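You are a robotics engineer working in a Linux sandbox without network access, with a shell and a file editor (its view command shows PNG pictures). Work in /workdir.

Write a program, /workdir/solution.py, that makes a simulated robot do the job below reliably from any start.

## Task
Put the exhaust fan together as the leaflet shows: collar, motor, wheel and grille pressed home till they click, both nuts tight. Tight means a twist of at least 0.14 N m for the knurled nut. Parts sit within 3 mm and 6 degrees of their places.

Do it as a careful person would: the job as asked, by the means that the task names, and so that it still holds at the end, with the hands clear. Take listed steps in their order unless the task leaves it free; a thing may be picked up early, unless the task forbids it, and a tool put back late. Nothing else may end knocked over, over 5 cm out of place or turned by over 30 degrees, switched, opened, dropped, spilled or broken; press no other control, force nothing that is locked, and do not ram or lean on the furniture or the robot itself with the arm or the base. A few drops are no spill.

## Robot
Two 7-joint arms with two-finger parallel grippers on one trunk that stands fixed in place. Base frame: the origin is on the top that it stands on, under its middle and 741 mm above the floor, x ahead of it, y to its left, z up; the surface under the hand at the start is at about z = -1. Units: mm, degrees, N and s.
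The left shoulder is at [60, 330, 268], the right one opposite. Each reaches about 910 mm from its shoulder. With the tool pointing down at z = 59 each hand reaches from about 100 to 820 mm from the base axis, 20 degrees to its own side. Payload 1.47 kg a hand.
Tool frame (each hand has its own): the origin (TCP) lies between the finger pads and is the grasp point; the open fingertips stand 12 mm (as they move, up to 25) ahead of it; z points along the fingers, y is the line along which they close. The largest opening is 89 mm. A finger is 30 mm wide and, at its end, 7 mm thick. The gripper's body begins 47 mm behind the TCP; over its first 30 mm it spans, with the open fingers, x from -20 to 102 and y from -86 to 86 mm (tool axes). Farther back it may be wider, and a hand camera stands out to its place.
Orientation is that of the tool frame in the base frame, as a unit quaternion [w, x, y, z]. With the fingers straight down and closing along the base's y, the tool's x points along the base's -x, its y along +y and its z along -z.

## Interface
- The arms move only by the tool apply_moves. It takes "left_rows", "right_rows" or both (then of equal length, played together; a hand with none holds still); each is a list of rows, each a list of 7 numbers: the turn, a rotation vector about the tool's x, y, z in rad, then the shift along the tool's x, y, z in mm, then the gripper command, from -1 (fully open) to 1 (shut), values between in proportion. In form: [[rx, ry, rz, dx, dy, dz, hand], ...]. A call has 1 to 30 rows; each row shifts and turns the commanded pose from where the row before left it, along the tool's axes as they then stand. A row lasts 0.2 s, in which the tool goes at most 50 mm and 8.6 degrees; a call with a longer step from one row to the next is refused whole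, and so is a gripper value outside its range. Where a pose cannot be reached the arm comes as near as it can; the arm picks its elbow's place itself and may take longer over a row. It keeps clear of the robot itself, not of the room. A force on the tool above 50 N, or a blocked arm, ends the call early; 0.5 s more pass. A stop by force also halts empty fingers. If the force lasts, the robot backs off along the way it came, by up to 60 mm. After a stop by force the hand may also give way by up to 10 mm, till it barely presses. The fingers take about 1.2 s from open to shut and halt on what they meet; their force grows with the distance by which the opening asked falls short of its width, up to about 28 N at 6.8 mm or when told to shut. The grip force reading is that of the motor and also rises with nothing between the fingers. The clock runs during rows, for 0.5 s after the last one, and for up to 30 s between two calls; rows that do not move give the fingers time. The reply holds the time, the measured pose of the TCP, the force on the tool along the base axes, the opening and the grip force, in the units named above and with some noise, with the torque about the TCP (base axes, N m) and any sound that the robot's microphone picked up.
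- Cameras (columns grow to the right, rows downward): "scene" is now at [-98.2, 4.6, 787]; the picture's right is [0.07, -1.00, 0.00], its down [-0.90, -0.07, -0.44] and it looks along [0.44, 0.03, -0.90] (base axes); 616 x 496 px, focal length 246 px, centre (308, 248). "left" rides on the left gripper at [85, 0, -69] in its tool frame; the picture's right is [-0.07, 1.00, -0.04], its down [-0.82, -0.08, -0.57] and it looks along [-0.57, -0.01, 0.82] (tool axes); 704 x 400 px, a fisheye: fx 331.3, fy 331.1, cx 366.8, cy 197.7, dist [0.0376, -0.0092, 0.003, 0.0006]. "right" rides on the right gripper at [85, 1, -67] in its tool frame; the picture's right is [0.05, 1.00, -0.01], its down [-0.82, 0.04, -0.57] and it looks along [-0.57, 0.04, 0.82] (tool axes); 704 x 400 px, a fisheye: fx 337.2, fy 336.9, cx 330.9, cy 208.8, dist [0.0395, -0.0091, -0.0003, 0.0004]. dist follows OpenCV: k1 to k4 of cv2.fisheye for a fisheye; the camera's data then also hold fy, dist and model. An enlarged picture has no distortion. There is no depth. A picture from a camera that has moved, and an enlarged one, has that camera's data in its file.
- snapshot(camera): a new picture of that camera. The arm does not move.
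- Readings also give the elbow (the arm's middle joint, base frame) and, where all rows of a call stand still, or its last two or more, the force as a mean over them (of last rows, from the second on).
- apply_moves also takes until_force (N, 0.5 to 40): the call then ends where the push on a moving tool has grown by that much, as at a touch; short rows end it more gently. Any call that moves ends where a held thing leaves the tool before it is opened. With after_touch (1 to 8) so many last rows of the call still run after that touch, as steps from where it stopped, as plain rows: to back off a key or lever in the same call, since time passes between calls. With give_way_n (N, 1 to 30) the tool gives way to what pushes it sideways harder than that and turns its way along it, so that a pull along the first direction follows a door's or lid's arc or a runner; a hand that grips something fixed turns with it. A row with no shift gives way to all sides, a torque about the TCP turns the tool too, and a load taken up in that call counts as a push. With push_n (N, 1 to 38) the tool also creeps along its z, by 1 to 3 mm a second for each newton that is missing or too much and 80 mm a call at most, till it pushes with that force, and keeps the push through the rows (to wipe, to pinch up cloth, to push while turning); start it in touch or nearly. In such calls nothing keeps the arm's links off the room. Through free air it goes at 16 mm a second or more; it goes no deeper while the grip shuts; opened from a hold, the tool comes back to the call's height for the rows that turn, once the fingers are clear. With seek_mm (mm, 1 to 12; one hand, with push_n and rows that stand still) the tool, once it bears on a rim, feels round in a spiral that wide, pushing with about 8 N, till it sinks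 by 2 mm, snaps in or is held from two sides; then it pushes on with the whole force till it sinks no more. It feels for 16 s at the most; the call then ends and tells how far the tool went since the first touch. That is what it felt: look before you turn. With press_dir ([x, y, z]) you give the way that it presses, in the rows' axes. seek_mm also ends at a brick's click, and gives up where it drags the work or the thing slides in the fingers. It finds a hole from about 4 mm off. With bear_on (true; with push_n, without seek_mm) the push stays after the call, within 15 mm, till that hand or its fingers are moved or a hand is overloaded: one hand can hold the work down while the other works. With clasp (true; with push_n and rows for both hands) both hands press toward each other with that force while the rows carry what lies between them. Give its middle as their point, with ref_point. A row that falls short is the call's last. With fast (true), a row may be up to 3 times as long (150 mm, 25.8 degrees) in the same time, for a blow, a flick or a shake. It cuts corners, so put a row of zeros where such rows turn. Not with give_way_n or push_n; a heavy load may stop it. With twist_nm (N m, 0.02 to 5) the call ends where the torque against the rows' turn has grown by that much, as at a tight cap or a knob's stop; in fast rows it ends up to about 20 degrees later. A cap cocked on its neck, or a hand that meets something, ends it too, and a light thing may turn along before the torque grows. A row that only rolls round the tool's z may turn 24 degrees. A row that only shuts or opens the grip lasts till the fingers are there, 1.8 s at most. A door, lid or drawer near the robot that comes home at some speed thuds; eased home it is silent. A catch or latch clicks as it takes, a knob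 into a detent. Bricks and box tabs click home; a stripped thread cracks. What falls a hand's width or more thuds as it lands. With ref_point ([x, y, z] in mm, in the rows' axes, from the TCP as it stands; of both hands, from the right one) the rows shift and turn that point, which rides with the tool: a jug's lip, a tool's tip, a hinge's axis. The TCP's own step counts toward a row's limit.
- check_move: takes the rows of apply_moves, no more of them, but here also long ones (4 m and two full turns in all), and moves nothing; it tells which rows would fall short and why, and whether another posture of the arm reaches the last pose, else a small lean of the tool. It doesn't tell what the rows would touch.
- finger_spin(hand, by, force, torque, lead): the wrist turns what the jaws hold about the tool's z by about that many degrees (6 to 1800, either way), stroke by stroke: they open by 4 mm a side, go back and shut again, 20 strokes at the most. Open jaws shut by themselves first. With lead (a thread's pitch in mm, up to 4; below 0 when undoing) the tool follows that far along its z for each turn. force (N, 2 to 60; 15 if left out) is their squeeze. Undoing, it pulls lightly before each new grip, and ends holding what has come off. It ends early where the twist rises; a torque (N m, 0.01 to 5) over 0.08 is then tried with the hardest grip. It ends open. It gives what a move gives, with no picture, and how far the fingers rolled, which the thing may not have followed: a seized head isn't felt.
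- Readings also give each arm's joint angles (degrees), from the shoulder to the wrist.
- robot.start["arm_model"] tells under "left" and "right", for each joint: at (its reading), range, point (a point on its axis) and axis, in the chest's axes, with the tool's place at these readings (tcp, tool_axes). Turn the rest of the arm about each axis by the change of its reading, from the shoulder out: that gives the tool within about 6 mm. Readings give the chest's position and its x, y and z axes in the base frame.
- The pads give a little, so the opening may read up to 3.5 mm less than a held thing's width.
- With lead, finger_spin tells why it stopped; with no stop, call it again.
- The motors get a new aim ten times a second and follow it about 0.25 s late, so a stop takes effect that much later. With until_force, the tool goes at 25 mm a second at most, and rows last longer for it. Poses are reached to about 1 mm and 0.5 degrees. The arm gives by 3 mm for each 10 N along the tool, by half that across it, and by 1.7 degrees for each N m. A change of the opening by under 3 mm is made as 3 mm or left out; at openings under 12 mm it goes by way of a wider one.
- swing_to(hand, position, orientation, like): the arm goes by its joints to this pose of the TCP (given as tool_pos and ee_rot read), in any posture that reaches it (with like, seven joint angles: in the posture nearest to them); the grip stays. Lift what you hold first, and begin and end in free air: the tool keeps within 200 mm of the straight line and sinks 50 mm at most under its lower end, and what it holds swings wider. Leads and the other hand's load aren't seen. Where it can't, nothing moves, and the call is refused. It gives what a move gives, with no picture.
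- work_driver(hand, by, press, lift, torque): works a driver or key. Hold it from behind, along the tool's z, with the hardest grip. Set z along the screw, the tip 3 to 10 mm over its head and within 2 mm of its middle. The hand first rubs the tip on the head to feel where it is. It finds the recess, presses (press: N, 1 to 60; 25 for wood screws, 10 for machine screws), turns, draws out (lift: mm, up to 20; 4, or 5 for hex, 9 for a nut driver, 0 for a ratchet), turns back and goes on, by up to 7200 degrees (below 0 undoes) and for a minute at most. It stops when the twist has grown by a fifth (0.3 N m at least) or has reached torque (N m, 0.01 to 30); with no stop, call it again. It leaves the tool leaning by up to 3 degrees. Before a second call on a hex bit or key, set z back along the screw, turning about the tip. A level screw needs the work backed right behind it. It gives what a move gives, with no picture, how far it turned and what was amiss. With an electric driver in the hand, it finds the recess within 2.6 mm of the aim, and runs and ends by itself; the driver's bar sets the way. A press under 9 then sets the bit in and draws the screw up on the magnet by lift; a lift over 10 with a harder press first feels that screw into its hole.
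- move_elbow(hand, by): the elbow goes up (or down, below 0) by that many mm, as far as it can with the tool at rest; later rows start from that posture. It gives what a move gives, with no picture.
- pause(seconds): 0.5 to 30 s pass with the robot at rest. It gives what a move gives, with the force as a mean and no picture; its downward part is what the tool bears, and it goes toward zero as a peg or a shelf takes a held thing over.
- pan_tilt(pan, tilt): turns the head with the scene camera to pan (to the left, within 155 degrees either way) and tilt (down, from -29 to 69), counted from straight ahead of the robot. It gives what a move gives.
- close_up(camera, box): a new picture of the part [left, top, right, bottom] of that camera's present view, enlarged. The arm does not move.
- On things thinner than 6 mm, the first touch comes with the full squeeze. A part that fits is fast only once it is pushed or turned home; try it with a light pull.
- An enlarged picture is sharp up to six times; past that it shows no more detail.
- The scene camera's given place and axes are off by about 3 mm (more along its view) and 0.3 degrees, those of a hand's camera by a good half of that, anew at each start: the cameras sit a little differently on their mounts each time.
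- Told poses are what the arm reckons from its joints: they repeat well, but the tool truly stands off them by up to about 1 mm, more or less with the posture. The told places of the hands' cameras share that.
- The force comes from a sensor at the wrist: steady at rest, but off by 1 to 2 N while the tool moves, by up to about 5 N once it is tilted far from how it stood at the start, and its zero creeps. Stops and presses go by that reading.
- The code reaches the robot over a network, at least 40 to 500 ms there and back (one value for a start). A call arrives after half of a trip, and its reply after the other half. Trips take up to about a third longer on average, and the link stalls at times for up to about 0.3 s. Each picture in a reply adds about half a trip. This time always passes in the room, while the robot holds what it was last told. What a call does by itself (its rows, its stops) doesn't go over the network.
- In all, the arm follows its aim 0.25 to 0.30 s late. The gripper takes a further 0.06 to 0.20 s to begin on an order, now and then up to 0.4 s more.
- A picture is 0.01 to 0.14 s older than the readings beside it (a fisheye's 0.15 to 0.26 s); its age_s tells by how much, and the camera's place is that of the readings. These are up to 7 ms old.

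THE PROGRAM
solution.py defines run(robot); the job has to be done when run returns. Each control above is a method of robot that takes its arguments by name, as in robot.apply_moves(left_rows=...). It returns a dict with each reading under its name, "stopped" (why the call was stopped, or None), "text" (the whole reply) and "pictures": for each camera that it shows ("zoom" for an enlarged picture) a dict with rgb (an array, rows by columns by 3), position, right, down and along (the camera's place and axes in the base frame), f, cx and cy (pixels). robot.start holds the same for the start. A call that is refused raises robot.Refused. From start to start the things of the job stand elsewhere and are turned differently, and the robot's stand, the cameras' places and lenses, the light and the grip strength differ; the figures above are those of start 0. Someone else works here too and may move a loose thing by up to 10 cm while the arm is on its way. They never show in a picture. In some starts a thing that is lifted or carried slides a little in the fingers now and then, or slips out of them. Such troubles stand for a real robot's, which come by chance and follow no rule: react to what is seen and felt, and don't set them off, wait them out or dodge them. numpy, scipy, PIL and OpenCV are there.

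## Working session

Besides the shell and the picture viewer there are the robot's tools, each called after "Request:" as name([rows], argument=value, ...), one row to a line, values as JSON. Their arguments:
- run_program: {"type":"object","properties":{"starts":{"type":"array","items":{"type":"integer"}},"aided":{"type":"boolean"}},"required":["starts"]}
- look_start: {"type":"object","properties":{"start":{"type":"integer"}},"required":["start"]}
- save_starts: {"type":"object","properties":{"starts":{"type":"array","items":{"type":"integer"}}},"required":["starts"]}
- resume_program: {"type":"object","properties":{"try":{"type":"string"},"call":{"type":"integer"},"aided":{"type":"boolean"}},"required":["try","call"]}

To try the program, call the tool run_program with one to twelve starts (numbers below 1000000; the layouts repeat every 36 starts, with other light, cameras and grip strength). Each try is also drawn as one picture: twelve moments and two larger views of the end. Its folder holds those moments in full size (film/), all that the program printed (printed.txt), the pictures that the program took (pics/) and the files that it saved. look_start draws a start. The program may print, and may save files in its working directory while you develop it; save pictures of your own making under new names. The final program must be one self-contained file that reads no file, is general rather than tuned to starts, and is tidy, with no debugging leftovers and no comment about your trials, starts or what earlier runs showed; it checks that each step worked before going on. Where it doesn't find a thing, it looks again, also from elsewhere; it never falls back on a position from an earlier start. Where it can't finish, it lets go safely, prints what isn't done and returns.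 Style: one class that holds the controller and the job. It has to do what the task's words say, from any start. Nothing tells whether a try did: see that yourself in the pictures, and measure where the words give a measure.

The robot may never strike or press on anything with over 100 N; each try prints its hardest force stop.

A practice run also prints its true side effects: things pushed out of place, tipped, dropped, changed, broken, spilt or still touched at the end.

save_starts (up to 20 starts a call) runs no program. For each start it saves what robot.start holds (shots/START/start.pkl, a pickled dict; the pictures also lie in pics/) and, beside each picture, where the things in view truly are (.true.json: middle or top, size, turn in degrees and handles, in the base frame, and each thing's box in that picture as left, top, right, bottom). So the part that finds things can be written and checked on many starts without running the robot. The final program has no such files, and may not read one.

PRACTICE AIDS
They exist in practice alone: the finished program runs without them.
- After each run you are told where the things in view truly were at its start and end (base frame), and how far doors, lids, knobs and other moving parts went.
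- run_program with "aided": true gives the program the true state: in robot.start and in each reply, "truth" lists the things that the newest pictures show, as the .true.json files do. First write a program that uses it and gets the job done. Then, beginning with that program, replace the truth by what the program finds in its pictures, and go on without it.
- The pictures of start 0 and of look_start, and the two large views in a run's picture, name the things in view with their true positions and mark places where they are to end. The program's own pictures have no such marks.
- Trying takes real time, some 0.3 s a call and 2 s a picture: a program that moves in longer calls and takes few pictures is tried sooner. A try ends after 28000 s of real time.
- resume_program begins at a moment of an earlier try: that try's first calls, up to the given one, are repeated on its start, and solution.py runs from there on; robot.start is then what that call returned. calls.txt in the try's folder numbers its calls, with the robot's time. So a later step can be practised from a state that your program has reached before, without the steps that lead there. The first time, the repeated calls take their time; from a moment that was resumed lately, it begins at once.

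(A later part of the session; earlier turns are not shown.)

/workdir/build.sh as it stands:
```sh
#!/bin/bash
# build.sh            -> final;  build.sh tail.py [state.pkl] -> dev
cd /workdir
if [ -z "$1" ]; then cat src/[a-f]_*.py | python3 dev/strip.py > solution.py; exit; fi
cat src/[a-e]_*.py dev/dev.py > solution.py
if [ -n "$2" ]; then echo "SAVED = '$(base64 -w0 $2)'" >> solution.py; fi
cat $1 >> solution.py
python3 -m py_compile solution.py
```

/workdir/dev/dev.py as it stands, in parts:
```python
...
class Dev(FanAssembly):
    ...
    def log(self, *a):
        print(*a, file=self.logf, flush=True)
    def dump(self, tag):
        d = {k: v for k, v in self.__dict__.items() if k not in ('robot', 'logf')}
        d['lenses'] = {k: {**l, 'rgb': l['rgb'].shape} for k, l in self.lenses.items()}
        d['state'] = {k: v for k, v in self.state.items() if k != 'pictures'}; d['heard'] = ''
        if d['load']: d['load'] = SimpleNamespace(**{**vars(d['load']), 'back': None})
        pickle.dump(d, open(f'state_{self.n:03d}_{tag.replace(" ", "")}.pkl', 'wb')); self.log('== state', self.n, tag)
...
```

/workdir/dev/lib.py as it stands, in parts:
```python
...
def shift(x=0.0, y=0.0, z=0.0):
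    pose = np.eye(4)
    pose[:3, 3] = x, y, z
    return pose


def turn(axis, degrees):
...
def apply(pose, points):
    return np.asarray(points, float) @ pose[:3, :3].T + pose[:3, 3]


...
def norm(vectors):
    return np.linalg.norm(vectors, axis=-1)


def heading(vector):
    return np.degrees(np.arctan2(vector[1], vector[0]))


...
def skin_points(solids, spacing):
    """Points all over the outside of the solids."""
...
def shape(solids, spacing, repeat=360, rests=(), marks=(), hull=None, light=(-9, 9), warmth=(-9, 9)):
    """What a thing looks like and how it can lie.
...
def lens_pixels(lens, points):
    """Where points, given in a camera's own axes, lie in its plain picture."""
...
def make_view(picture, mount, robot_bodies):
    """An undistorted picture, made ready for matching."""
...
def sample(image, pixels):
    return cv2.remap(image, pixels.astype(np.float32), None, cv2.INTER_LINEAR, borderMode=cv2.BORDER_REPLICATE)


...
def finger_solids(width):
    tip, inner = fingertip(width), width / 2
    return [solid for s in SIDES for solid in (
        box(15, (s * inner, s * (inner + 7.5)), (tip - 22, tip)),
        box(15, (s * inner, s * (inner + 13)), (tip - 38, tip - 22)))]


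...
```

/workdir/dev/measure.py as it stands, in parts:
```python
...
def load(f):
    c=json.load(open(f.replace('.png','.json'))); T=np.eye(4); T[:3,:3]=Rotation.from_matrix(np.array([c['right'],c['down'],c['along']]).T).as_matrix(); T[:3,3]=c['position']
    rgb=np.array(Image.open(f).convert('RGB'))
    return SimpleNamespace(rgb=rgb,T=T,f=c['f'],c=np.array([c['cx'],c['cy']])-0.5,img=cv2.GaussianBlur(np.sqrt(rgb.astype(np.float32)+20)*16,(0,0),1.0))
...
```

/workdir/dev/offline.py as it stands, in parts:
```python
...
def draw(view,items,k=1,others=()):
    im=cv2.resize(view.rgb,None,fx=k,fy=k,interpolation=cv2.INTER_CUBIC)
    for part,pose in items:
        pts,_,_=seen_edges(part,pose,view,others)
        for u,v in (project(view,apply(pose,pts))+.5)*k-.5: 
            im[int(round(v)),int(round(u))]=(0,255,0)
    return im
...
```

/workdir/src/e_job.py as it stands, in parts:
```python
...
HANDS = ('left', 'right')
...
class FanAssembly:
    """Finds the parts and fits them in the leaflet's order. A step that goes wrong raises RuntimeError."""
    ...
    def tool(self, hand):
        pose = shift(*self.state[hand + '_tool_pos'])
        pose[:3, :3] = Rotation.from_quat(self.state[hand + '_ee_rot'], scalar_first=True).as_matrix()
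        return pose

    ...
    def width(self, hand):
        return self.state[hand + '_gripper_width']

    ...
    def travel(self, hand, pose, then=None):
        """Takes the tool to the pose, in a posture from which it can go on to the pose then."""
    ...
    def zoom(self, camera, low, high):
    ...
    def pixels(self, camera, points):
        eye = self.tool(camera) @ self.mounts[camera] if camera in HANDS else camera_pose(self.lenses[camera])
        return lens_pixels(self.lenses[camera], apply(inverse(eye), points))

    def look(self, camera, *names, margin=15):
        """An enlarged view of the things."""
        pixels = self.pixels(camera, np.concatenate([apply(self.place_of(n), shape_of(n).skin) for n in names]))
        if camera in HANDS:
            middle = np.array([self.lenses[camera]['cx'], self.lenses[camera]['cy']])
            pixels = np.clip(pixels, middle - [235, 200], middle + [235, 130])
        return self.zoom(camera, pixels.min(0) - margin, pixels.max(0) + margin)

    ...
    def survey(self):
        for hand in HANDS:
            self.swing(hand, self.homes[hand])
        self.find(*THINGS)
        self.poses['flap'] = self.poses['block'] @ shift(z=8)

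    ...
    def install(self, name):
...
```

View /workdir/v/a.png

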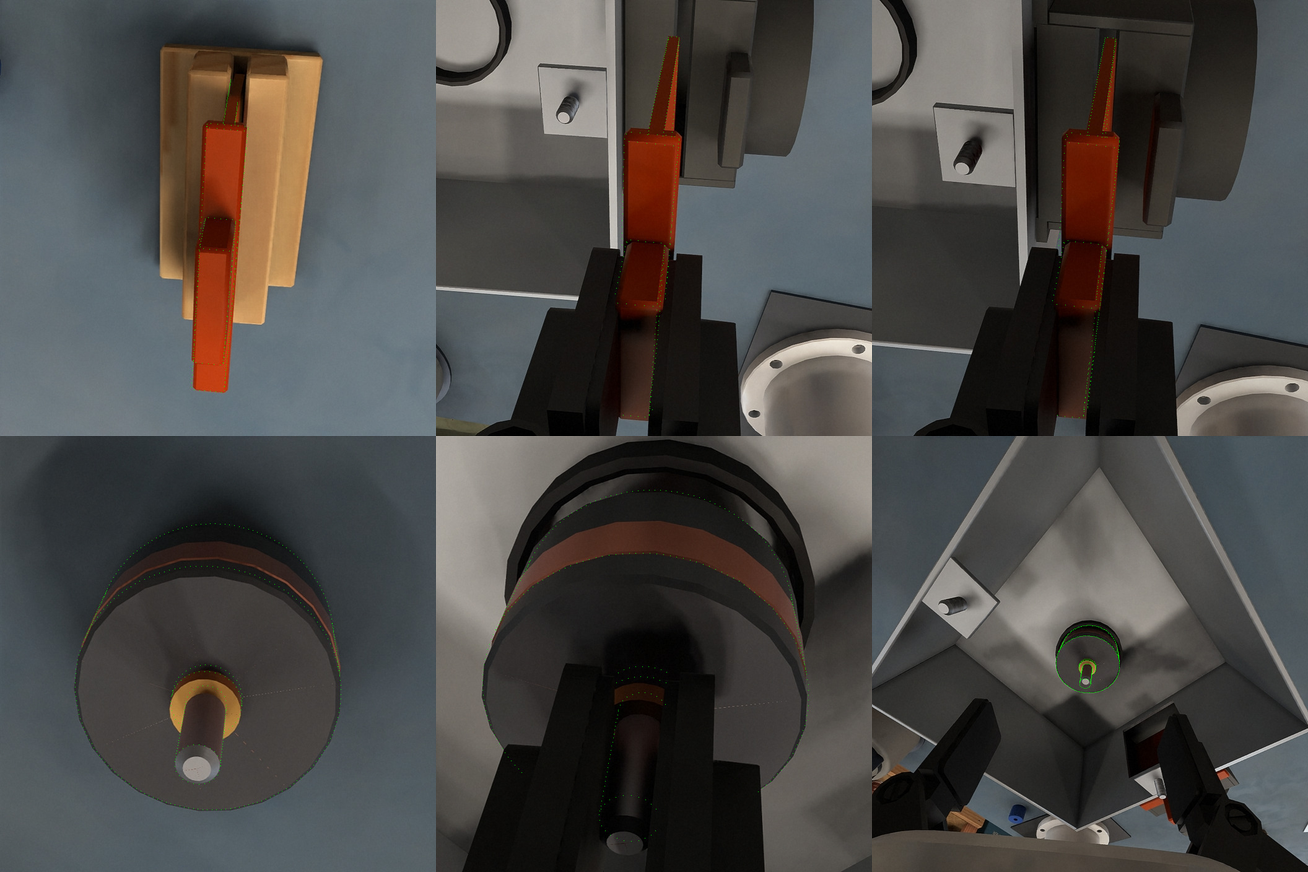

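```bash
cd /workdir && R=runs/018_start20; ls $R/pics | head -60; cat dev/measure.py; grep -A12 '"fan motor"' shots/20/pics/000_scene.true.json | tr -d ' \n' | cut -c1-400; python3 -c "
import json
for t in list(json.load(open('shots/20/pics/000_scene.true.json')).values())[1]: print(t)"
```

```text
248_zoom.json
248_zoom.png
255_zoom.json
255_zoom.png
264_zoom.json
264_zoom.png
265_zoom.json
265_zoom.png
268_zoom.json
268_zoom.png
275_zoom.json
275_zoom.png
278_zoom.json
278_zoom.png
286_zoom.json
286_zoom.png
287_zoom.json
287_zoom.png
290_zoom.json
290_zoom.png
301_zoom.json
301_zoom.png
305_zoom.json
305_zoom.png
314_zoom.json
314_zoom.png
315_zoom.json
315_zoom.png
318_zoom.json
318_zoom.png
328_zoom.json
328_zoom.png
331_zoom.json
331_zoom.png
340_zoom.json
340_zoom.png
343_zoom.json
343_zoom.png
350_zoom.json
350_zoom.png
import sys,json,glob
sys.path.insert(0,'src')
from a_geometry import *
from PIL import Image
np.set_printoptions(precision=2,suppress=True,linewidth=200)
def load(f):
    c=json.load(open(f.replace('.png','.json'))); T=np.eye(4); T[:3,:3]=Rotation.from_matrix(np.array([c['right'],c['down'],c['along']]).T).as_matrix(); T[:3,3]=c['position']
    rgb=np.array(Image.open(f).convert('RGB'))
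    return SimpleNamespace(rgb=rgb,T=T,f=c['f'],c=np.array([c['cx'],c['cy']])-0.5,img=cv2.GaussianBlur(np.sqrt(rgb.astype(np.float32)+20)*16,(0,0),1.0))
def proj(p,T,P):
    q=apply(inverse(T),P); return p.c+p.f*q[:,:2]/q[:,2:]
def run(model,prm,pose,files,fixed=(),out='v/a.png',sp=1.5,R0=3.0,camsig=(1,1,1,.15,.15,.15),show=None,cols=3,scale=.7,mount0=None):
    pics=[load(f) for f in files]; names=[k for k in prm if k not in fixed]; prm=dict(prm); prm0=dict(prm)
    n=len(pics); x=np.zeros(12+6*n); 
    if mount0 is not None: x[6:12]=mount0
    x0=x.copy()
    sig=np.r_[[2,2,1,.3,.3,2],camsig,np.tile([.3,.3,.3,.04,.04,.04],n),[3]*len(names)]
    def samples(prm,ref=None):
        S=model(**prm); res=[]
        for i,s in enumerate(S):
            if ref is None:
                P,D=creases([s],sp)
                if s.axis is not None:
                    r=norm(P[:,s.across]-s.at); inn=np.abs(r-s.outer)>1e-6
                    res.append((((P-s.low)/np.maximum(s.high-s.low,1e-9)),D,(P[:,s.across]-s.at)/r[:,None],inn))
                else: res.append((((P-s.low)/np.maximum(s.high-s.low,1e-9)),D,None,None))
            else:
                U,D,rad,inn=ref[i]; P=s.low+U*(s.high-s.low)
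                if rad is not None: P[:,s.across]=s.at+rad*np.where(inn,s.inner,s.outer)[:,None]
                res.append(P)
        return res if ref is None else np.concatenate(res)
    for R in R0*np.array([1,.8,.6,.45,.3,.2,.15,.1,.1,.1]):
        S=model(**prm); ref=samples(prm); P=samples(prm,ref); D=np.concatenate([r[1] for r in ref])
        C,_=creases(S,sp); from scipy.spatial import cKDTree
        real=cKDTree(C).query(P)[0]<1e-3
        dP=[(samples({**prm,k:prm[k]+.01},ref)-P)/.01 for k in names]
        H=np.diag(1/sig**2); g=-np.r_[x-x0,[prm[k]-prm0[k] for k in names]]/sig**2; ims=[]; stat=[]
        for i,p in enumerate(pics):
            def rel(x): return inverse(pose@from_step(x[:6]))@p.T@from_step(x[6:12])@from_step(x[12+6*i:18+6*i])
            T=rel(x); ok=real&~hidden(S,P,T[:3,3]); uv=proj(p,T,P); ok&=(uv>5).all(1)&(uv<np.array(p.rgb.shape[1::-1])-5).all(1)
            Q=P[ok]; uv=uv[ok]; t=proj(p,T,Q+D[ok]*.1)-uv; t/=norm(t)[:,None]; nn=t[:,::-1]*[1,-1]
            k=p.f/np.median(norm(Q-T[:3,3])); sg=max(R*k/2,1.0); W=int(3*sg)+3; s=np.arange(-W,W+1)
            prof=0
            for a in (-3,-1.5,0,1.5,3):
                m=(uv[:,None]+s[None,:,None]*nn[:,None]+a*t[:,None]).astype(np.float32); prof=prof+cv2.remap(p.img,m[...,0],m[...,1],cv2.INTER_LINEAR,borderMode=cv2.BORDER_REPLICATE)/5
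            G=norm(prof[:,2:]-prof[:,:-2]); a,b,c=G[:,:-2],G[:,1:-1],G[:,2:]; pk=(b>a)&(b>=c); off=s[2:-2]+np.where(pk,.5*(a-c)/np.minimum(a-2*b+c,-1e-6),0)
            w=pk*b**4/(b**4+4.**4)*np.exp(-off**2/2/sg**2); tot=w.sum(1); e=(w*off).sum(1)/(tot+1e-9); wt=tot/(tot+.1)
            J=np.zeros((len(Q),len(sig)))
            for j in [*range(12),*range(12+6*i,18+6*i)]:
                y=x.copy(); y[j]+=.01; J[:,j]=((proj(p,rel(y),Q)-uv)*nn).sum(1)/.01
            for j,d in enumerate(dP): J[:,len(x)+j]=((proj(p,T,Q+d[ok]*.01)-uv)*nn).sum(1)/.01
            w2=wt/max(sg,.3*k)**2; H+=J.T@(J*w2[:,None]); g+=J.T@(w2*e); stat.append((round(float(wt.mean()),2),round(float(np.sqrt((wt*e*e).sum()/wt.sum())/k),2)))
            im=((p.rgb/255.)**.7*255).astype(np.uint8)
            for u,v in zip(uv,wt): cv2.circle(im,tuple((u*16).astype(int)),20,(0,255,0) if v>.5 else (255,0,0),-1,cv2.LINE_AA,4)
            ims.append(im)
        d=np.linalg.solve(H,g); x+=d[:len(x)]
        for k,v in zip(names,d[len(x):]): prm[k]+=v
    print({k:round(float(v),2) for k,v in prm.items()}); print('pose',x[:6],'mount',x[6:12],'maxview',np.abs(x[12:].reshape(-1,6)).max(0)); print(stat)
    sys.path.insert(0,'.'); from mont import mont
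    mont([ims[i] for i in (show or range(n))],out,cols,scale); return prm
def F(*n,d='runs/006_start25'): return [f'{d}/pics/{i:03d}_zoom.png' for i in n]
{"time_s":0.0,"things":[{"name":"fanhousing","centre":[275.0,-65.0,52.0],"size":[198.0,190.0,107.0],"yaw":-82.0,"tilt":0,"foot_top_z":[-2.0,105.0],"box":[275,206,355,286]},{"name":"damperflap","centre":[296.0,-486.0,50.0],"size":[10.0,76.0,88.0],"yaw":-48.0,"tilt":1,"foot_top_z":[6.0,94.0],"box":[434,215,461,236]},{"name":"inletplate","centre":[516.0,-458.0,10.0],"size":[190.0,190.0,23.0],"yaw":-1
{'name': 'fan housing', 'centre': [275.0, -65.0, 52.0], 'size': [198.0, 190.0, 107.0], 'yaw': -82.0, 'tilt': 0, 'foot_top_z': [-2.0, 105.0], 'box': [275, 206, 355, 286]}
{'name': 'damper flap', 'centre': [296.0, -486.0, 50.0], 'size': [10.0, 76.0, 88.0], 'yaw': -48.0, 'tilt': 1, 'foot_top_z': [6.0, 94.0], 'box': [434, 215, 461, 236]}
{'name': 'inlet plate', 'centre': [516.0, -458.0, 10.0], 'size': [190.0, 190.0, 23.0], 'yaw': -113.0, 'tilt': 0, 'foot_top_z': [-2.0, 21.0], 'box': [383, 160, 441, 211]}
{'name': 'duct collar', 'centre': [239.0, -312.0, 32.0], 'size': [68.0, 90.0, 100.0], 'yaw': 87.0, 'tilt': 90, 'foot_top_z': [-2.0, 66.0], 'box': [378, 235, 415, 269]}
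{'name': 'fan motor', 'centre': [467.0, 88.0, 26.0], 'size': [53.0, 53.0, 56.0], 'yaw': -31.0, 'tilt': 0, 'foot_top_z': [-2.0, 54.0], 'box': [256, 196, 273, 213]}
{'name': 'blower wheel', 'centre': [162.0, 184.0, 21.0], 'size': [108.0, 108.0, 46.0], 'yaw': 25.0, 'tilt': 0, 'foot_top_z': [-2.0, 44.0], 'box': [213, 271, 255, 312]}
{'name': 'knurled nut', 'centre': [260.0, -400.0, 7.0], 'size': [22.0, 22.0, 17.0], 'yaw': -156.0, 'tilt': 0, 'foot_top_z': [-2.0, 15.0], 'box': [414, 242, 422, 250]}
{'name': 'knurled nut', 'centre': [22.0, -230.0, 7.0], 'size': [22.0, 22.0, 17.0], 'yaw': 64.0, 'tilt': 0, 'foot_top_z': [-2.0, 15.0], 'box': [377, 321, 387, 331]}
{'name': 'fan grille', 'centre': [449.0, 274.0, 26.0], 'size': [200.0, 200.0, 56.0], 'yaw': 176.0, 'tilt': 0, 'foot_top_z': [-2.0, 54.0], 'box': [172, 185, 242, 242]}
{'name': 'leaflet', 'centre': [683.0, -74.0, 131.0], 'size': [420.0, 193.0, 265.0], 'yaw': -89.0, 'tilt': 0, 'foot_top_z': [-2.0, 264.0], 'box': [245, 77, 369, 181]}
{'name': 'slotted block', 'centre': [297.0, -487.0, 16.0], 'size': [50.0, 80.0, 36.0], 'yaw': -48.0, 'tilt': 0, 'foot_top_z': [-2.0, 34.0], 'box': [425, 220, 457, 247]}
```

```bash
cd /workdir && R=runs/018_start20; python3 - <<'E'
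from PIL import Image
import numpy as np
ims=[np.array(Image.open(f'/workdir/runs/018_start20/pics/{i}_zoom.png').convert('RGB')) for i in (268,275)]
Image.fromarray(((np.hstack(ims)/255.)**.6*255).astype(np.uint8)).save('/workdir/v/a.png')
E
cat dev/m4.py
```

```text
from measure import *
Z=-8.2
m0=[ 0.25,-0.15,0.1,0.09,-0.14,-0.07]; cs=(.3,.3,.3,.04,.04,.04)
P,D=creases([box((0,20),39,(0,78)),box((0,3),45,(0,78))],1.5); print((np.abs(P[:,1])>40).sum())
def plate(a,t,ro,ri,rh,bw,b0,b1,hx,hy,ht,sx,sr): return [box(a,a,(0,t)),tube(ro,(t,rh),ri),box(bw,45,(b0,b1)),box(hx,hy,(b1,ht))]+[tube(sr,(t,t),at=(s*sx,0)) for s in(-1,1)]
run(plate,dict(a=95,t=2,ro=46,ri=41.4,rh=6,bw=8,b0=4,b1=7,hx=6,hy=20,ht=23,sx=79,sr=4),shift(479.6,-425.4,Z)@turn('z',-18.2),F(89,90,96,97),fixed=('a',),out='v/p.png',show=[1,3],cols=2,R0=1.5,mount0=m0,camsig=cs)
def grille(a,h,kr,kt,kc,s0,ds,sw,l0,n):
    S=[box(a,a,(0,h)),tube(kr,(h,kt-2)),tube(kc,(kt,kt))]
    for k in range(n):
        for s in (-1,1):
            c=s0+k*ds; S+=[box((s*c-sw,s*c+sw),c-l0,(h,h)),box(c-l0,(s*c-sw,s*c+sw),(h,h))]
    return S
G=shift(378,254,Z)@turn('z',-97.8)
ims=[]
for f in F(114,119):
    p=load(f)
    for h in (36,):
        g=np.stack(np.meshgrid(np.arange(-123,123,.5),np.arange(123,-123,-.5),[h]),-1).reshape(-1,3)
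        uv=proj(p,p.T,apply(G,g)).reshape(492,492,2).astype(np.float32); im=cv2.remap(p.rgb,uv[...,0],uv[...,1],cv2.INTER_LINEAR)
        for ax,line in (('x',im[246,:].mean(1)),('y',im[::-1,246].mean(1))):
            d=np.abs(np.diff(line)); k=[i for i in range(1,490) if d[i]>12 and d[i]>=d[i-1] and d[i]>d[i+1]]; print(ax,np.array(k)*.5-122.75)
        cv2.rectangle(im,(46,46),(446,446),(0,255,0)); ims.append(Image.fromarray(im))
W=Image.new('RGB',(492*4,492))
W.paste(Image.open('v/p.png'),(0,0))
for i,im in enumerate(ims): W.paste(im,(492*(2+i),0))
W.save('v/a.png')
```

View /workdir/v/a.png

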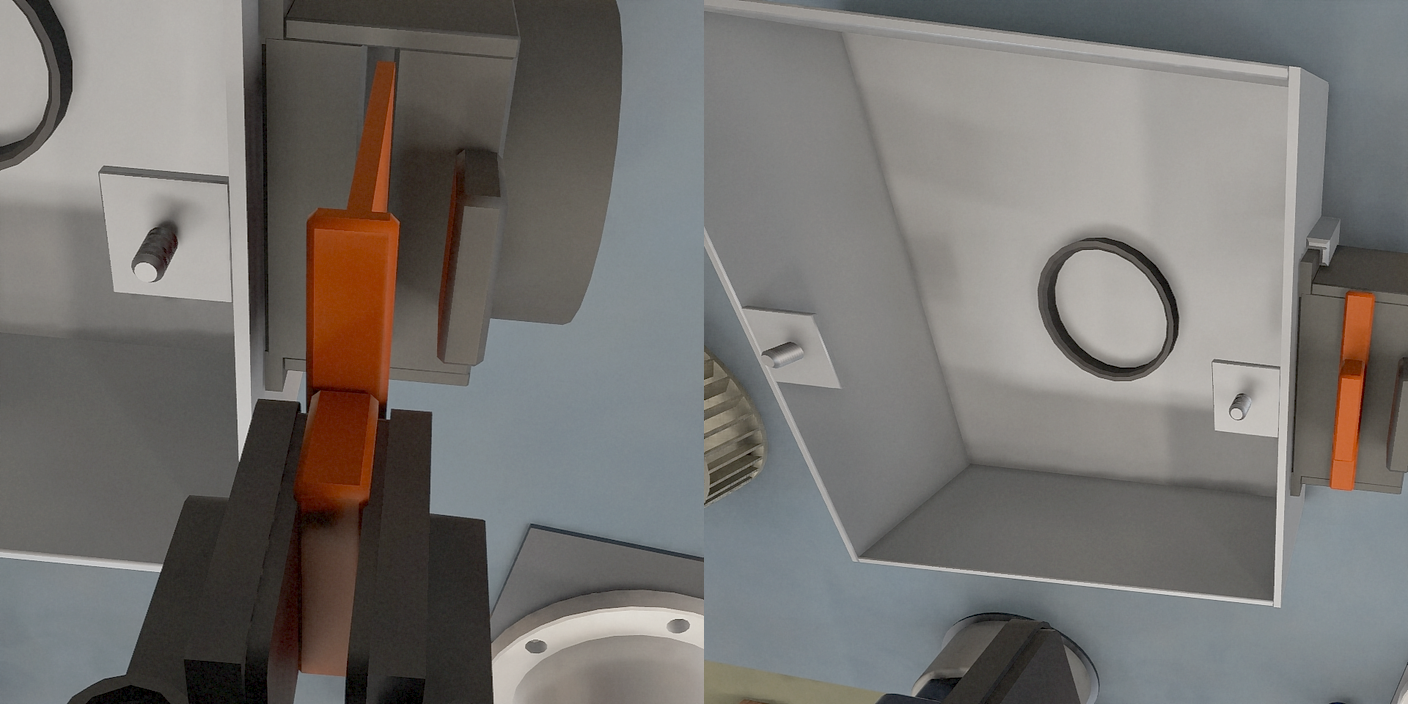

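```bash
cd /workdir
cat > dev/x4.py <<'E'
def run(robot):
    j=Dev(robot)
    try:
        for name in ('nut 2','grille'):
            j.dump('before'+name); j.install(name)
    except Exception: j.log(traceback.format_exc()); print('EXC')
E
./build.sh dev/x4.py runs/018_start20/state_313_beforenut1.pkl
```

```text
(no output)
```

Request:
resume_program(try="018_start20", call=313)

```text
start 20: the program ran to its end; ended at 950 s after 143 calls; force stops 0; side effects: none; picture: runs/019_start20/film.png
truly, at the start (base frame, mm): fan housing middle [275.0, -65.0, 52.0], turned -82.0 degrees; damper flap middle [296.0, -486.0, 50.0], turned -48.0 degrees; inlet plate middle [516.0, -458.0, 10.0], turned -113.0 degrees; duct collar middle [239.0, -312.0, 32.0], turned 87.0 degrees; fan motor middle [467.0, 88.0, 26.0], turned -31.0 degrees; blower wheel middle [162.0, 184.0, 21.0], turned 25.0 degrees; knurled nut middle [260.0, -400.0, 7.0], turned -156.0 degrees; knurled nut middle [22.0, -230.0, 7.0], turned 64.0 degrees; fan grille middle [449.0, 274.0, 26.0], turned 176.0 degrees; leaflet middle [683.0, -74.0, 131.0], turned -89.0 degrees; slotted block middle [297.0, -487.0, 16.0], turned -48.0 degrees
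truly, at the end (base frame, mm): fan housing middle [273.0, -69.0, 52.0], turned -82.0 degrees; damper flap middle [289.0, -180.0, 57.0], turned -82.0 degrees; inlet plate middle [273.0, -65.0, 105.0], turned -82.0 degrees; duct collar middle [291.0, -193.0, 51.0], turned -82.0 degrees; fan motor middle [273.0, -64.0, 30.0], turned -23.0 degrees; blower wheel middle [172.0, 185.0, 21.0], turned 28.0 degrees; knurled nut middle [262.0, 14.0, 104.0], turned 103.0 degrees; knurled nut middle [22.0, -230.0, 7.0], turned 64.0 degrees; fan grille middle [273.0, -64.0, 116.0], turned -172.0 degrees; leaflet middle [683.0, -74.0, 131.0], turned -89.0 degrees
Trying again: the nut 2 slipped out of the fingers.
Trying again: the grille slipped out of the fingers.
```

```bash
cd /workdir && cat runs/019_start20/log.txt | grep -v " swing .*[0-9]  $" | sed "s/, 'press_dir[^]]*]//" | cut -c1-420
```

```text
== state 314 beforenut 2
   measure nut 2 0.99/1.00 [ 260.   -399.4    -3.14] d [ 3.37 -2.91  2.19 -0.06  0.    0.01] o054_nut2.jpg
318 579.9 apply r [269.6,-401.9,73.3] F[0.2,0.0,0.2] T[-0.01,-0.01,0.01] w44.8/0.0  
319 582.7 apply r [258.8,-399.3,28.3] F[0.5,0.1,-0.1] T[-0.03,0.06,0.01] w44.8/0.1 {'until_force': 8} 
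320 584.4 apply r [257.8,-399.3,28.4] F[0.48,0.14,0.15] T[-0.01,0.06,0.01] w22.8/27.2  
321 586.4 apply r [276.6,-403.7,96.9] F[0.7,0.1,0.0] T[-0.03,0.08,0.01] w22.8/27.7  
   load nut 2 0.96/0.90 [ 398.53 -400.81   38.05] d [-1.04 -0.15  0.59  0.03  0.03 -0.06] o055_nut2.jpg
325 592.2 apply r [399.5,-399.4,35.9] F[0.4,0.0,-0.1] T[-0.02,0.03,0.0] w22.8/28.2  
326 594.5 apply r [398.7,-399.4,28.6] F[0.3,0.0,0.5] T[-0.02,0.01,0.01] w22.8/27.9 {'until_force': 3} stopped in row 8 (right hand): TOUCH
327 595.7 apply r [398.7,-399.4,28.6] F[0.33,0.1,0.14] T[-0.01,-0.01,0.01] w44.8/0.2  
328 597.6 apply r [398.7,-399.3,98.1] F[0.7,-0.1,-0.1] T[0.0,0.09,-0.01] w44.8/0.0  
329 599.6 apply r [398.7,-399.3,97.9] F[0.55,0.07,-0.04] T[-0.02,0.08,0.0] w88.9/0.0  
   measure nut 2 0.98/1.00 [ 400.14 -399.8    -2.72] d [ 0.26 -0.19 -0.36  0.05 -0.09  0.06] o056_nut2.jpg
333 604.2 apply r [399.5,-399.7,70.5] F[0.3,0.1,-0.3] T[-0.04,0.03,0.0] w45.2/0.1  
334 606.9 apply r [399.7,-399.6,26.1] F[0.5,0.2,0.0] T[-0.05,0.05,0.01] w45.2/0.0 {'until_force': 8} 
335 608.4 apply r [399.7,-399.6,26.2] F[0.35,0.15,-0.03] T[-0.04,0.02,0.01] w22.8/28.4  
336 610.5 apply r [400.6,-399.5,95.6] F[0.4,0.1,-0.5] T[-0.03,0.05,0.0] w22.8/27.6  
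   RAISED in swing_to the nut 2 slipped out of the fingers 614.8 [353.8 -99.  159.9] stopped (right hand): the held thing left the tool; the commanded pose is now the measured one
   TROUBLE the nut 2 slipped out of the fingers
339 617.1 apply r [359.9,-107.0,219.9] F[0.3,-0.1,-0.1] T[0.01,0.03,-0.01] w0.0/22.5  
   search nut 2 0.73/1.00 [463.76 -51.55   9.68] d  
352 638.9 apply r [379.8,-446.4,559.4] F[0.28,0.14,-0.34] T[-0.05,0.05,-0.02] w88.9/0.0  
   measure nut 2 0.90/1.00 [464.13 -51.16   8.79] d [ 0.89  0.2   0.49 -3.35 -0.04  0.  ] o057_nut2.jpg
356 646.3 apply r [472.9,-44.6,70.6] F[0.3,0.0,-0.7] T[-0.02,0.02,0.0] w44.5/0.0  
357 649.0 apply r [473.8,-47.1,26.2] F[0.2,0.1,-0.5] T[-0.03,0.01,0.0] w44.5/0.1 {'until_force': 8} 
358 650.5 apply r [473.8,-47.1,26.3] F[0.4,0.04,-0.45] T[0.0,0.03,0.0] w22.4/27.9  
359 652.6 apply r [474.2,-45.8,96.5] F[0.4,0.2,-0.3] T[-0.05,0.04,-0.01] w22.4/27.9  
   load nut 2 0.85/0.82 [452.73 -64.78  48.07] d [ 0.67 -0.32 -0.57  0.32  0.08 -0.01] o058_nut2.jpg
363 656.4 apply r [461.8,-59.6,34.4] F[0.2,0.1,-0.2] T[-0.03,0.02,-0.01] w22.4/28.2  
364 658.8 apply r [462.5,-59.0,26.3] F[0.3,0.3,-0.1] T[-0.08,0.07,0.0] w22.4/27.7 {'until_force': 3} stopped in row 9 (right hand): TOUCH
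365 660.3 apply r [462.5,-59.0,26.2] F[0.4,0.22,-0.31] T[-0.08,0.06,0.0] w45.2/0.0  
366 662.1 apply r [462.8,-58.6,96.3] F[0.5,0.0,-0.4] T[-0.01,0.06,-0.01] w45.2/0.0  
367 672.7 apply r [462.8,-58.5,96.0] F[0.58,0.29,-0.5] T[-0.07,0.05,-0.02] w88.9/0.2  
   measure nut 2 0.93/1.00 [451.79 -62.8    8.95] d [-0.81  1.55 -0.11 -0.22 -0.15 -0.  ] o059_nut2.jpg
371 678.0 apply r [484.6,-43.5,69.0] F[1.0,0.2,0.6] T[-0.02,0.08,-0.04] w44.8/0.2  
372 680.7 apply r [465.0,-55.3,31.4] F[0.9,0.7,0.4] T[-0.08,0.07,0.0] w44.8/0.1 {'until_force': 8} 
373 682.2 apply r [465.0,-55.3,31.4] F[1.02,0.48,0.62] T[-0.07,0.07,-0.02] w22.4/27.9  
374 684.3 apply r [495.4,-37.9,90.5] F[0.8,0.3,0.3] T[-0.04,0.06,-0.03] w22.4/27.8  
   load nut 2 0.95/0.96 [460.   -59.39  36.49] d [ 0.24  0.06 -0.47 -0.37 -0.2   0.16] o060_nut2.jpg
379 691.9 apply r [471.8,-80.2,23.8] F[-2.2,-3.3,7.8] T[0.11,0.07,-0.02] w22.4/27.6  
380 693.0 apply r [471.9,-80.3,23.8] F[-0.1,-1.4,1.2] T[0.05,0.01,-0.03] w22.4/27.8 {'until_force': 3} stopped in row 2 (right hand): TOUCH
381 694.3 apply r [471.8,-80.2,23.8] F[0.42,-1.16,0.18] T[0.07,0.01,-0.05] w44.8/0.0  
382 696.2 apply r [470.7,-79.8,93.8] F[0.7,-1.7,0.0] T[0.1,0.03,-0.06] w44.8/0.0  
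383 698.2 apply r [470.8,-79.8,93.6] F[0.59,-1.26,-0.11] T[0.08,0.02,-0.05] w88.9/0.1  
   measure nut 2 0.95/1.00 [463.81 -55.93  -1.56] d [ 2.2  -5.5  -9.92  0.01  0.39  0.04] o061_nut2.jpg
389 708.0 apply r [463.1,-56.2,72.5] F[0.4,0.1,-0.3] T[-0.04,0.05,0.0] w44.8/0.1  
390 710.7 apply r [463.7,-56.0,26.3] F[0.5,-0.1,-0.2] T[-0.01,0.06,0.0] w44.8/0.1 {'until_force': 8} 
391 712.2 apply r [464.0,-56.7,26.4] F[0.46,0.15,-0.21] T[-0.05,0.04,-0.01] w22.8/28.3  
392 714.2 apply r [464.1,-55.7,97.0] F[0.1,0.0,-0.3] T[-0.02,0.01,-0.01] w22.8/28.1  
   load nut 2 0.88/0.98 [262.67  14.83 133.41] d [-0.5   0.5  -0.83  0.1   0.08 -0.  ] o062_nut2.jpg
   measure housing 0.87/0.05 [272.73 -64.22  -2.97] d [-0.05 -0.44 -0.25  0.   -0.   -0.06] o063_housing.jpg
398 723.4 apply r [260.4,13.6,138.6] F[0.2,0.0,-0.4] T[-0.02,0.01,0.0] w22.8/28.2 {'until_force': 8} 
   load nut 2 0.87/0.98 [261.11  13.6  109.72] d [ 0.08  0.33 -0.29  0.1   0.07 -0.  ] o064_nut2.jpg
401 726.0 apply r [261.5,14.9,136.1] F[0.2,0.0,-0.4] T[-0.02,0.02,-0.01] w22.8/27.9  
   left [ -0.83   0.49 -13.04   0.18   0.32  -0.03]
== state 401 overnut 2
402 727.5 apply r [261.4,14.0,129.1] F[0.3,-0.1,0.0] T[0.0,0.03,-0.01] w22.8/28.1 {'until_force': 5} stopped in row 4 (right hand): TOUCH
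   left [-0.57 -0.37 -6.04  0.18  0.32 -0.03]
== state 402 onnut 2
403 791.5 finge r [262.4,14.2,125.0] F[0.67,-0.28,-0.19] T[0.01,0.06,-0.01] w35.0/0.1 {'by': 1800, 'lead': 1.0, 'torque': 0.2} fingers rolled: 1180.0 strokes: 7
404 852.1 finge r [262.5,14.7,123.3] F[0.52,0.18,-0.38] T[-0.06,0.02,0.0] w34.6/0.1 {'by': 1800, 'lead': 1.0, 'torque': 0.2} fingers rolled: 940.0 strokes: 6
405 874.9 finge r [261.7,14.5,122.5] F[0.46,0.16,-0.28] T[-0.06,0.01,-0.02] w34.6/0.1 {'by': 1800, 'lead': 1.0, 'torque': 0.2} fingers rolled: 62.0 strokes: 3 stopped: the twist at the wrist rose to the torque asked for
406 876.0 apply r [261.7,14.5,122.4] F[0.38,0.16,-0.27] T[-0.06,0.02,-0.01] w29.6/0.0  
407 877.9 apply r [261.3,14.6,192.9] F[0.4,0.2,-0.6] T[-0.05,0.01,-0.01] w29.6/0.0  
408 879.8 apply r [261.3,14.6,192.8] F[0.42,0.13,-0.31] T[-0.03,0.05,-0.01] w88.5/0.0  
   measure housing 0.00/0.00 [272.73 -64.22  -2.97] d [0. 0. 0. 0. 0. 0.] o065_housing.jpg
   measure nut 2 0.91/1.00 [261.62  14.26  94.45] d [-0.36 -0.88  1.03 -0.3  -0.31  0.  ] o066_nut2.jpg
   REL nut 2 [-79.2    0.25  97.47   0.07   0.62 154.64]
== state 409 beforegrille
   measure grille 0.94/0.98 [448.81 273.88   1.68] d [ 0.26  1.8   0.18 -0.05 -0.11 -0.07] o067_grille.jpg
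415 890.7 apply l [449.2,273.9,111.4] F[0.2,-0.3,0.1] T[0.08,0.01,0.04] w58.1/0.2  
416 893.4 apply l [448.2,273.0,65.6] F[0.3,-0.6,-0.1] T[0.11,0.04,0.03] w58.1/0.2 {'until_force': 8} 
417 894.9 apply l [448.0,273.1,65.7] F[0.06,-0.74,0.42] T[-0.09,0.07,-0.03] w35.3/27.8  
   RAISED in apply_moves the grille slipped out of the fingers 896.7 [449.4 273.5 135.6] stopped in row 7 (left hand): the held thing left the tool; the commanded pose is now the measured one
   TROUBLE the grille slipped out of the fingers
419 898.2 apply l [448.8,273.4,196.3] F[-0.1,-0.9,0.2] T[0.17,-0.03,0.05] w0.0/22.1  
   search grille 0.97/1.00 [443.12 274.38   1.45] d  
432 910.4 apply l [379.4,446.1,559.7] F[0.3,-0.84,0.51] T[0.15,0.01,0.03] w88.9/0.0  
   measure grille 0.94/0.99 [443.71 274.25   1.89] d [-0.1  -0.59  0.44 -0.07 -0.12 -0.  ] o068_grille.jpg
436 916.3 apply l [443.3,273.7,110.6] F[0.1,-0.7,0.1] T[0.13,-0.01,0.03] w58.1/0.1  
437 918.9 apply l [443.3,274.1,66.4] F[0.3,-0.7,0.5] T[0.13,0.03,0.02] w58.1/0.1 {'until_force': 8} 
438 920.4 apply l [443.1,274.1,66.4] F[0.07,-0.61,0.68] T[-0.16,0.07,-0.06] w35.3/28.2  
439 922.5 apply l [443.9,274.1,135.9] F[0.3,-0.6,-1.7] T[0.11,0.03,0.02] w35.3/28.2  
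   load grille 0.91/0.77 [272.19 -63.66 136.66] d [-0.44  0.54 -0.03  0.04  0.06  0.03] o069_grille.jpg
444 932.1 apply l [272.1,-64.4,165.4] F[0.3,-0.6,-2.0] T[0.1,0.01,0.03] w35.3/27.7 {'until_force': 8} 
   load grille 0.91/0.77 [272.47 -64.69 100.69] d [-0.05 -0.18 -0.18  0.01  0.03 -0.  ] o070_grille.jpg
447 934.8 apply l [272.5,-64.6,161.6] F[0.2,-1.0,-1.6] T[0.18,-0.03,0.02] w35.3/28.1  
   left [ -0.07   0.84 -14.85  -0.03  -0.01  -0.09]
== state 447 overgrille
448 936.3 apply l [272.9,-64.4,157.0] F[0.5,-0.8,-0.8] T[0.21,0.03,0.02] w35.3/27.7 {'until_force': 5} stopped in row 4 (left hand): TOUCH
   left [  0.36   0.69 -10.26  -0.03  -0.01  -0.09]
449 938.2 apply l [273.2,-64.5,156.8] F[-1.4,2.12,6.94] T[0.33,0.09,0.02] w35.3/27.6 {'push_n': 10} 
   left [  0.65   0.83 -10.06   0.08  -0.     0.03]
450 940.1 apply l [273.3,-64.7,156.7] F[-3.8,6.26,17.04] T[0.47,0.16,-0.07] w35.3/27.9 {'push_n': 20} 
   left [ 0.72  1.04 -9.95  0.08 -0.    0.14]
451 942.0 apply l [273.2,-64.6,155.5] F[-5.65,10.56,26.63] T[0.67,0.2,-0.05] w35.3/27.8 {'push_n': 30} heard: snap
   left [ 0.63  0.92 -8.76 -0.03 -0.01  0.03]
452 943.9 apply l [273.8,-65.0,152.3] F[-7.01,14.11,33.67] T[0.58,0.2,0.02] w35.3/27.9 {'push_n': 38} 
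   left [ 1.18  1.39 -5.55 -0.04  0.1  -0.09]
453 946.0 apply l [274.3,-65.0,152.0] F[-0.4,-0.11,0.23] T[0.13,-0.02,0.02] w42.9/0.0  
454 947.9 apply l [272.9,-63.2,203.6] F[0.4,-0.7,0.1] T[0.15,0.03,0.02] w42.9/0.1  
455 949.5 apply l [272.9,-63.4,203.4] F[0.28,-1.01,0.02] T[0.19,0.03,0.02] w88.5/0.0  
   measure housing 0.00/0.00 [272.73 -64.22  -2.97] d [0. 0. 0. 0. 0. 0.] o071_housing.jpg
   measure grille 0.94/0.96 [272.74 -64.21  90.99] d [ 1.37  1.27  3.41  0.06 -0.16 -0.19] o072_grille.jpg
   REL grille [  0.06   0.03  93.96   0.2   -0.07 179.9 ]
```

```bash
cd /workdir
for f in runs/01[0-7]*/log.txt; do echo $f; grep -B3 RAISED $f | cut -c1-170; done
```

```text
runs/010_start0/log.txt
runs/011_start0/log.txt
runs/012_start0/log.txt
31 72.8 apply r [82.9,194.3,37.8] F[-0.76,-0.34,2.34] T[-0.19,-0.21,-0.08] w78.0/26.8  
32 75.0 apply r [113.0,155.6,87.9] F[-0.7,0.1,0.8] T[-0.17,-0.16,-0.06] w78.0/27.0  
33 77.0 swing r [232.0,155.5,147.5] q[52,10,5,128,64,47,-118] dq1 w78.0/27.3  
   RAISED in swing_to swing_to was refused: it found no way there; nothing moved
runs/013_start0/log.txt
runs/014_start0/log.txt
runs/015_start25/log.txt
runs/016_start25/log.txt
runs/017_start20/log.txt
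30 70.9 apply l [238.2,-308.0,38.8] F[-0.3,-0.3,-0.3] T[0.0,-0.01,0.03] w88.9/0.1 {'until_force': 8} 
31 72.7 apply l [238.3,-307.9,39.0] F[-0.43,-0.13,-0.08] T[-0.05,0.02,0.02] w77.9/27.0  
32 74.8 apply l [241.6,-259.2,89.0] F[-0.7,0.0,-0.2] T[0.07,-0.07,0.06] w77.9/27.3  
   RAISED in swing_to the collar slipped out of the fingers 77.1 [ 339.8 -265.   139.2] stopped (left hand): the held thing left the tool; the commanded pose is now the m
```

```bash
cd /workdir && cat > dev/t3.py <<'E'
from dev.offline import *
# pinhole views of the fingers from the start pictures
def pin(pic,f=330,size=(900,520),c=(450,140)):
    u,v=np.meshgrid(np.arange(size[0]),np.arange(size[1]))
    P=np.stack([(u-c[0]+.5)/f,(v-c[1]+.5)/f,np.ones(u.shape)],-1).reshape(-1,3)
    L=dict(pic); px=lens_pixels(L,P); px[:,1]=pic['cy']+(px[:,1]-pic['cy'])*pic['fy']/pic['f']
    return {**pic,'rgb':sample(pic['rgb'],px.reshape(*u.shape,2)-.5),'f':f,'cx':c[0],'cy':c[1]}
if __name__=='__main__':
    ims=[]
    for n,h in ((0,'left'),(3,'right')):
        st=pickle.load(open(f'shots/{n}/start.pkl','rb')); j=FanAssembly(SimpleNamespace(start=st))
        v=make_view(pin(st['pictures'][h]),np.eye(4),[])
        v.rgb=((v.rgb/255.)**.5*255).astype(np.uint8)
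        ims.append(draw(v,[(shape(finger_solids(88.9),1.0),j.tool(h))],k=1.5)[:620])
    Image.fromarray(np.vstack(ims)).save('v/a.png')
E
python3 -m dev.t3
```

```text
(no output)
```

View /workdir/v/a.png

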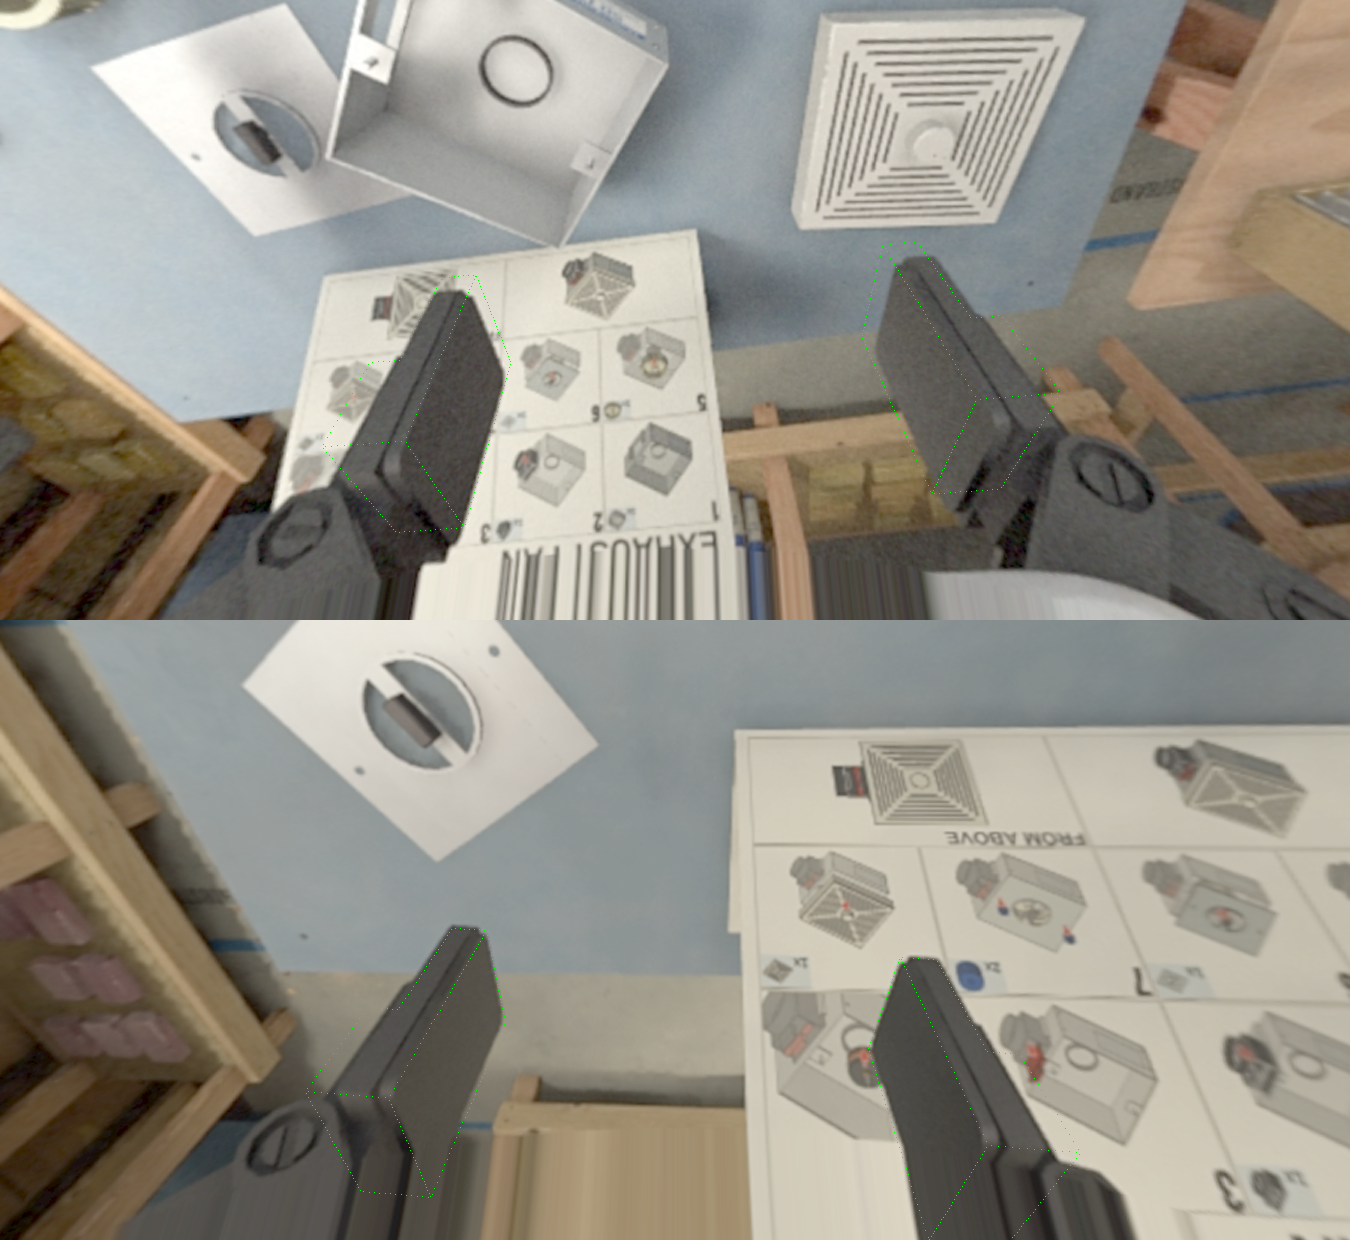

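```bash
cd /workdir && cat > dev/x5.py <<'E'
def run(robot):
    j=Dev(robot); rec={'truth':robot.start.get('truth'),'views':[]}
    orig=j.call
    last={}
    def call(c,**a):
        r=orig(c,**a)
        if c=='close_up': last['p']=r['pictures']['zoom']
        return r
    j.call=call
    def keep(tag,hand):
        p=dict(last['p']); p['rgb']=cv2.imencode('.png',p['rgb'])[1]
        rec['views'].append(dict(tag=tag,hand=hand,pic=p,tool=j.tool(hand),width=j.width(hand)))
    t=time.time()
    try:
        j.survey(); rec['poses']=dict(j.poses); j.dump('surveyed')
        for h in HANDS:
            px=j.pixels(h,apply(j.tool(h),skin_points(finger_solids(88.9),10)))
            j.zoom(h,px.min(0)-20,px.max(0)+20); keep('fingers',h)
        for h in HANDS:
            arm=j.arms[h]
            for name,tilt,d in (('housing',0,220),('motor',0,125),('motor',45,130),('wheel',0,120),('nut 1',0,100),('block',0,170)):
                p=j.poses[name][:3,3]; r=norm((p-arm.shoulder)[:2])
                if not 280<r<(650 if name=='housing' else 480): continue
                T=shift(*p)@turn('z',heading(p-arm.shoulder)+(0 if not tilt else 180))@turn('x',180)@turn('y',-tilt*0.4)@shift(z=-d)
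                if tilt: T=shift(*p+[0,0,25])@turn('z',heading(p-arm.shoulder)+90)@turn('x',180)@turn('y',-30)@shift(35,0,-d+30)
                try:
                    j.travel(h,T); j.call('pause',seconds=0.5); j.look(h,*([name,'flap'] if name=='block' else [name]),margin=25); keep(name,h)
                except RuntimeError as e: j.log(name,e)
    except Exception: j.log(traceback.format_exc()); print('EXC')
    pickle.dump(rec,open('rec.pkl','wb')); print(round(t)%10000,round(time.time()-t))
E
./build.sh dev/x5.py
```

```text
(no output)
```

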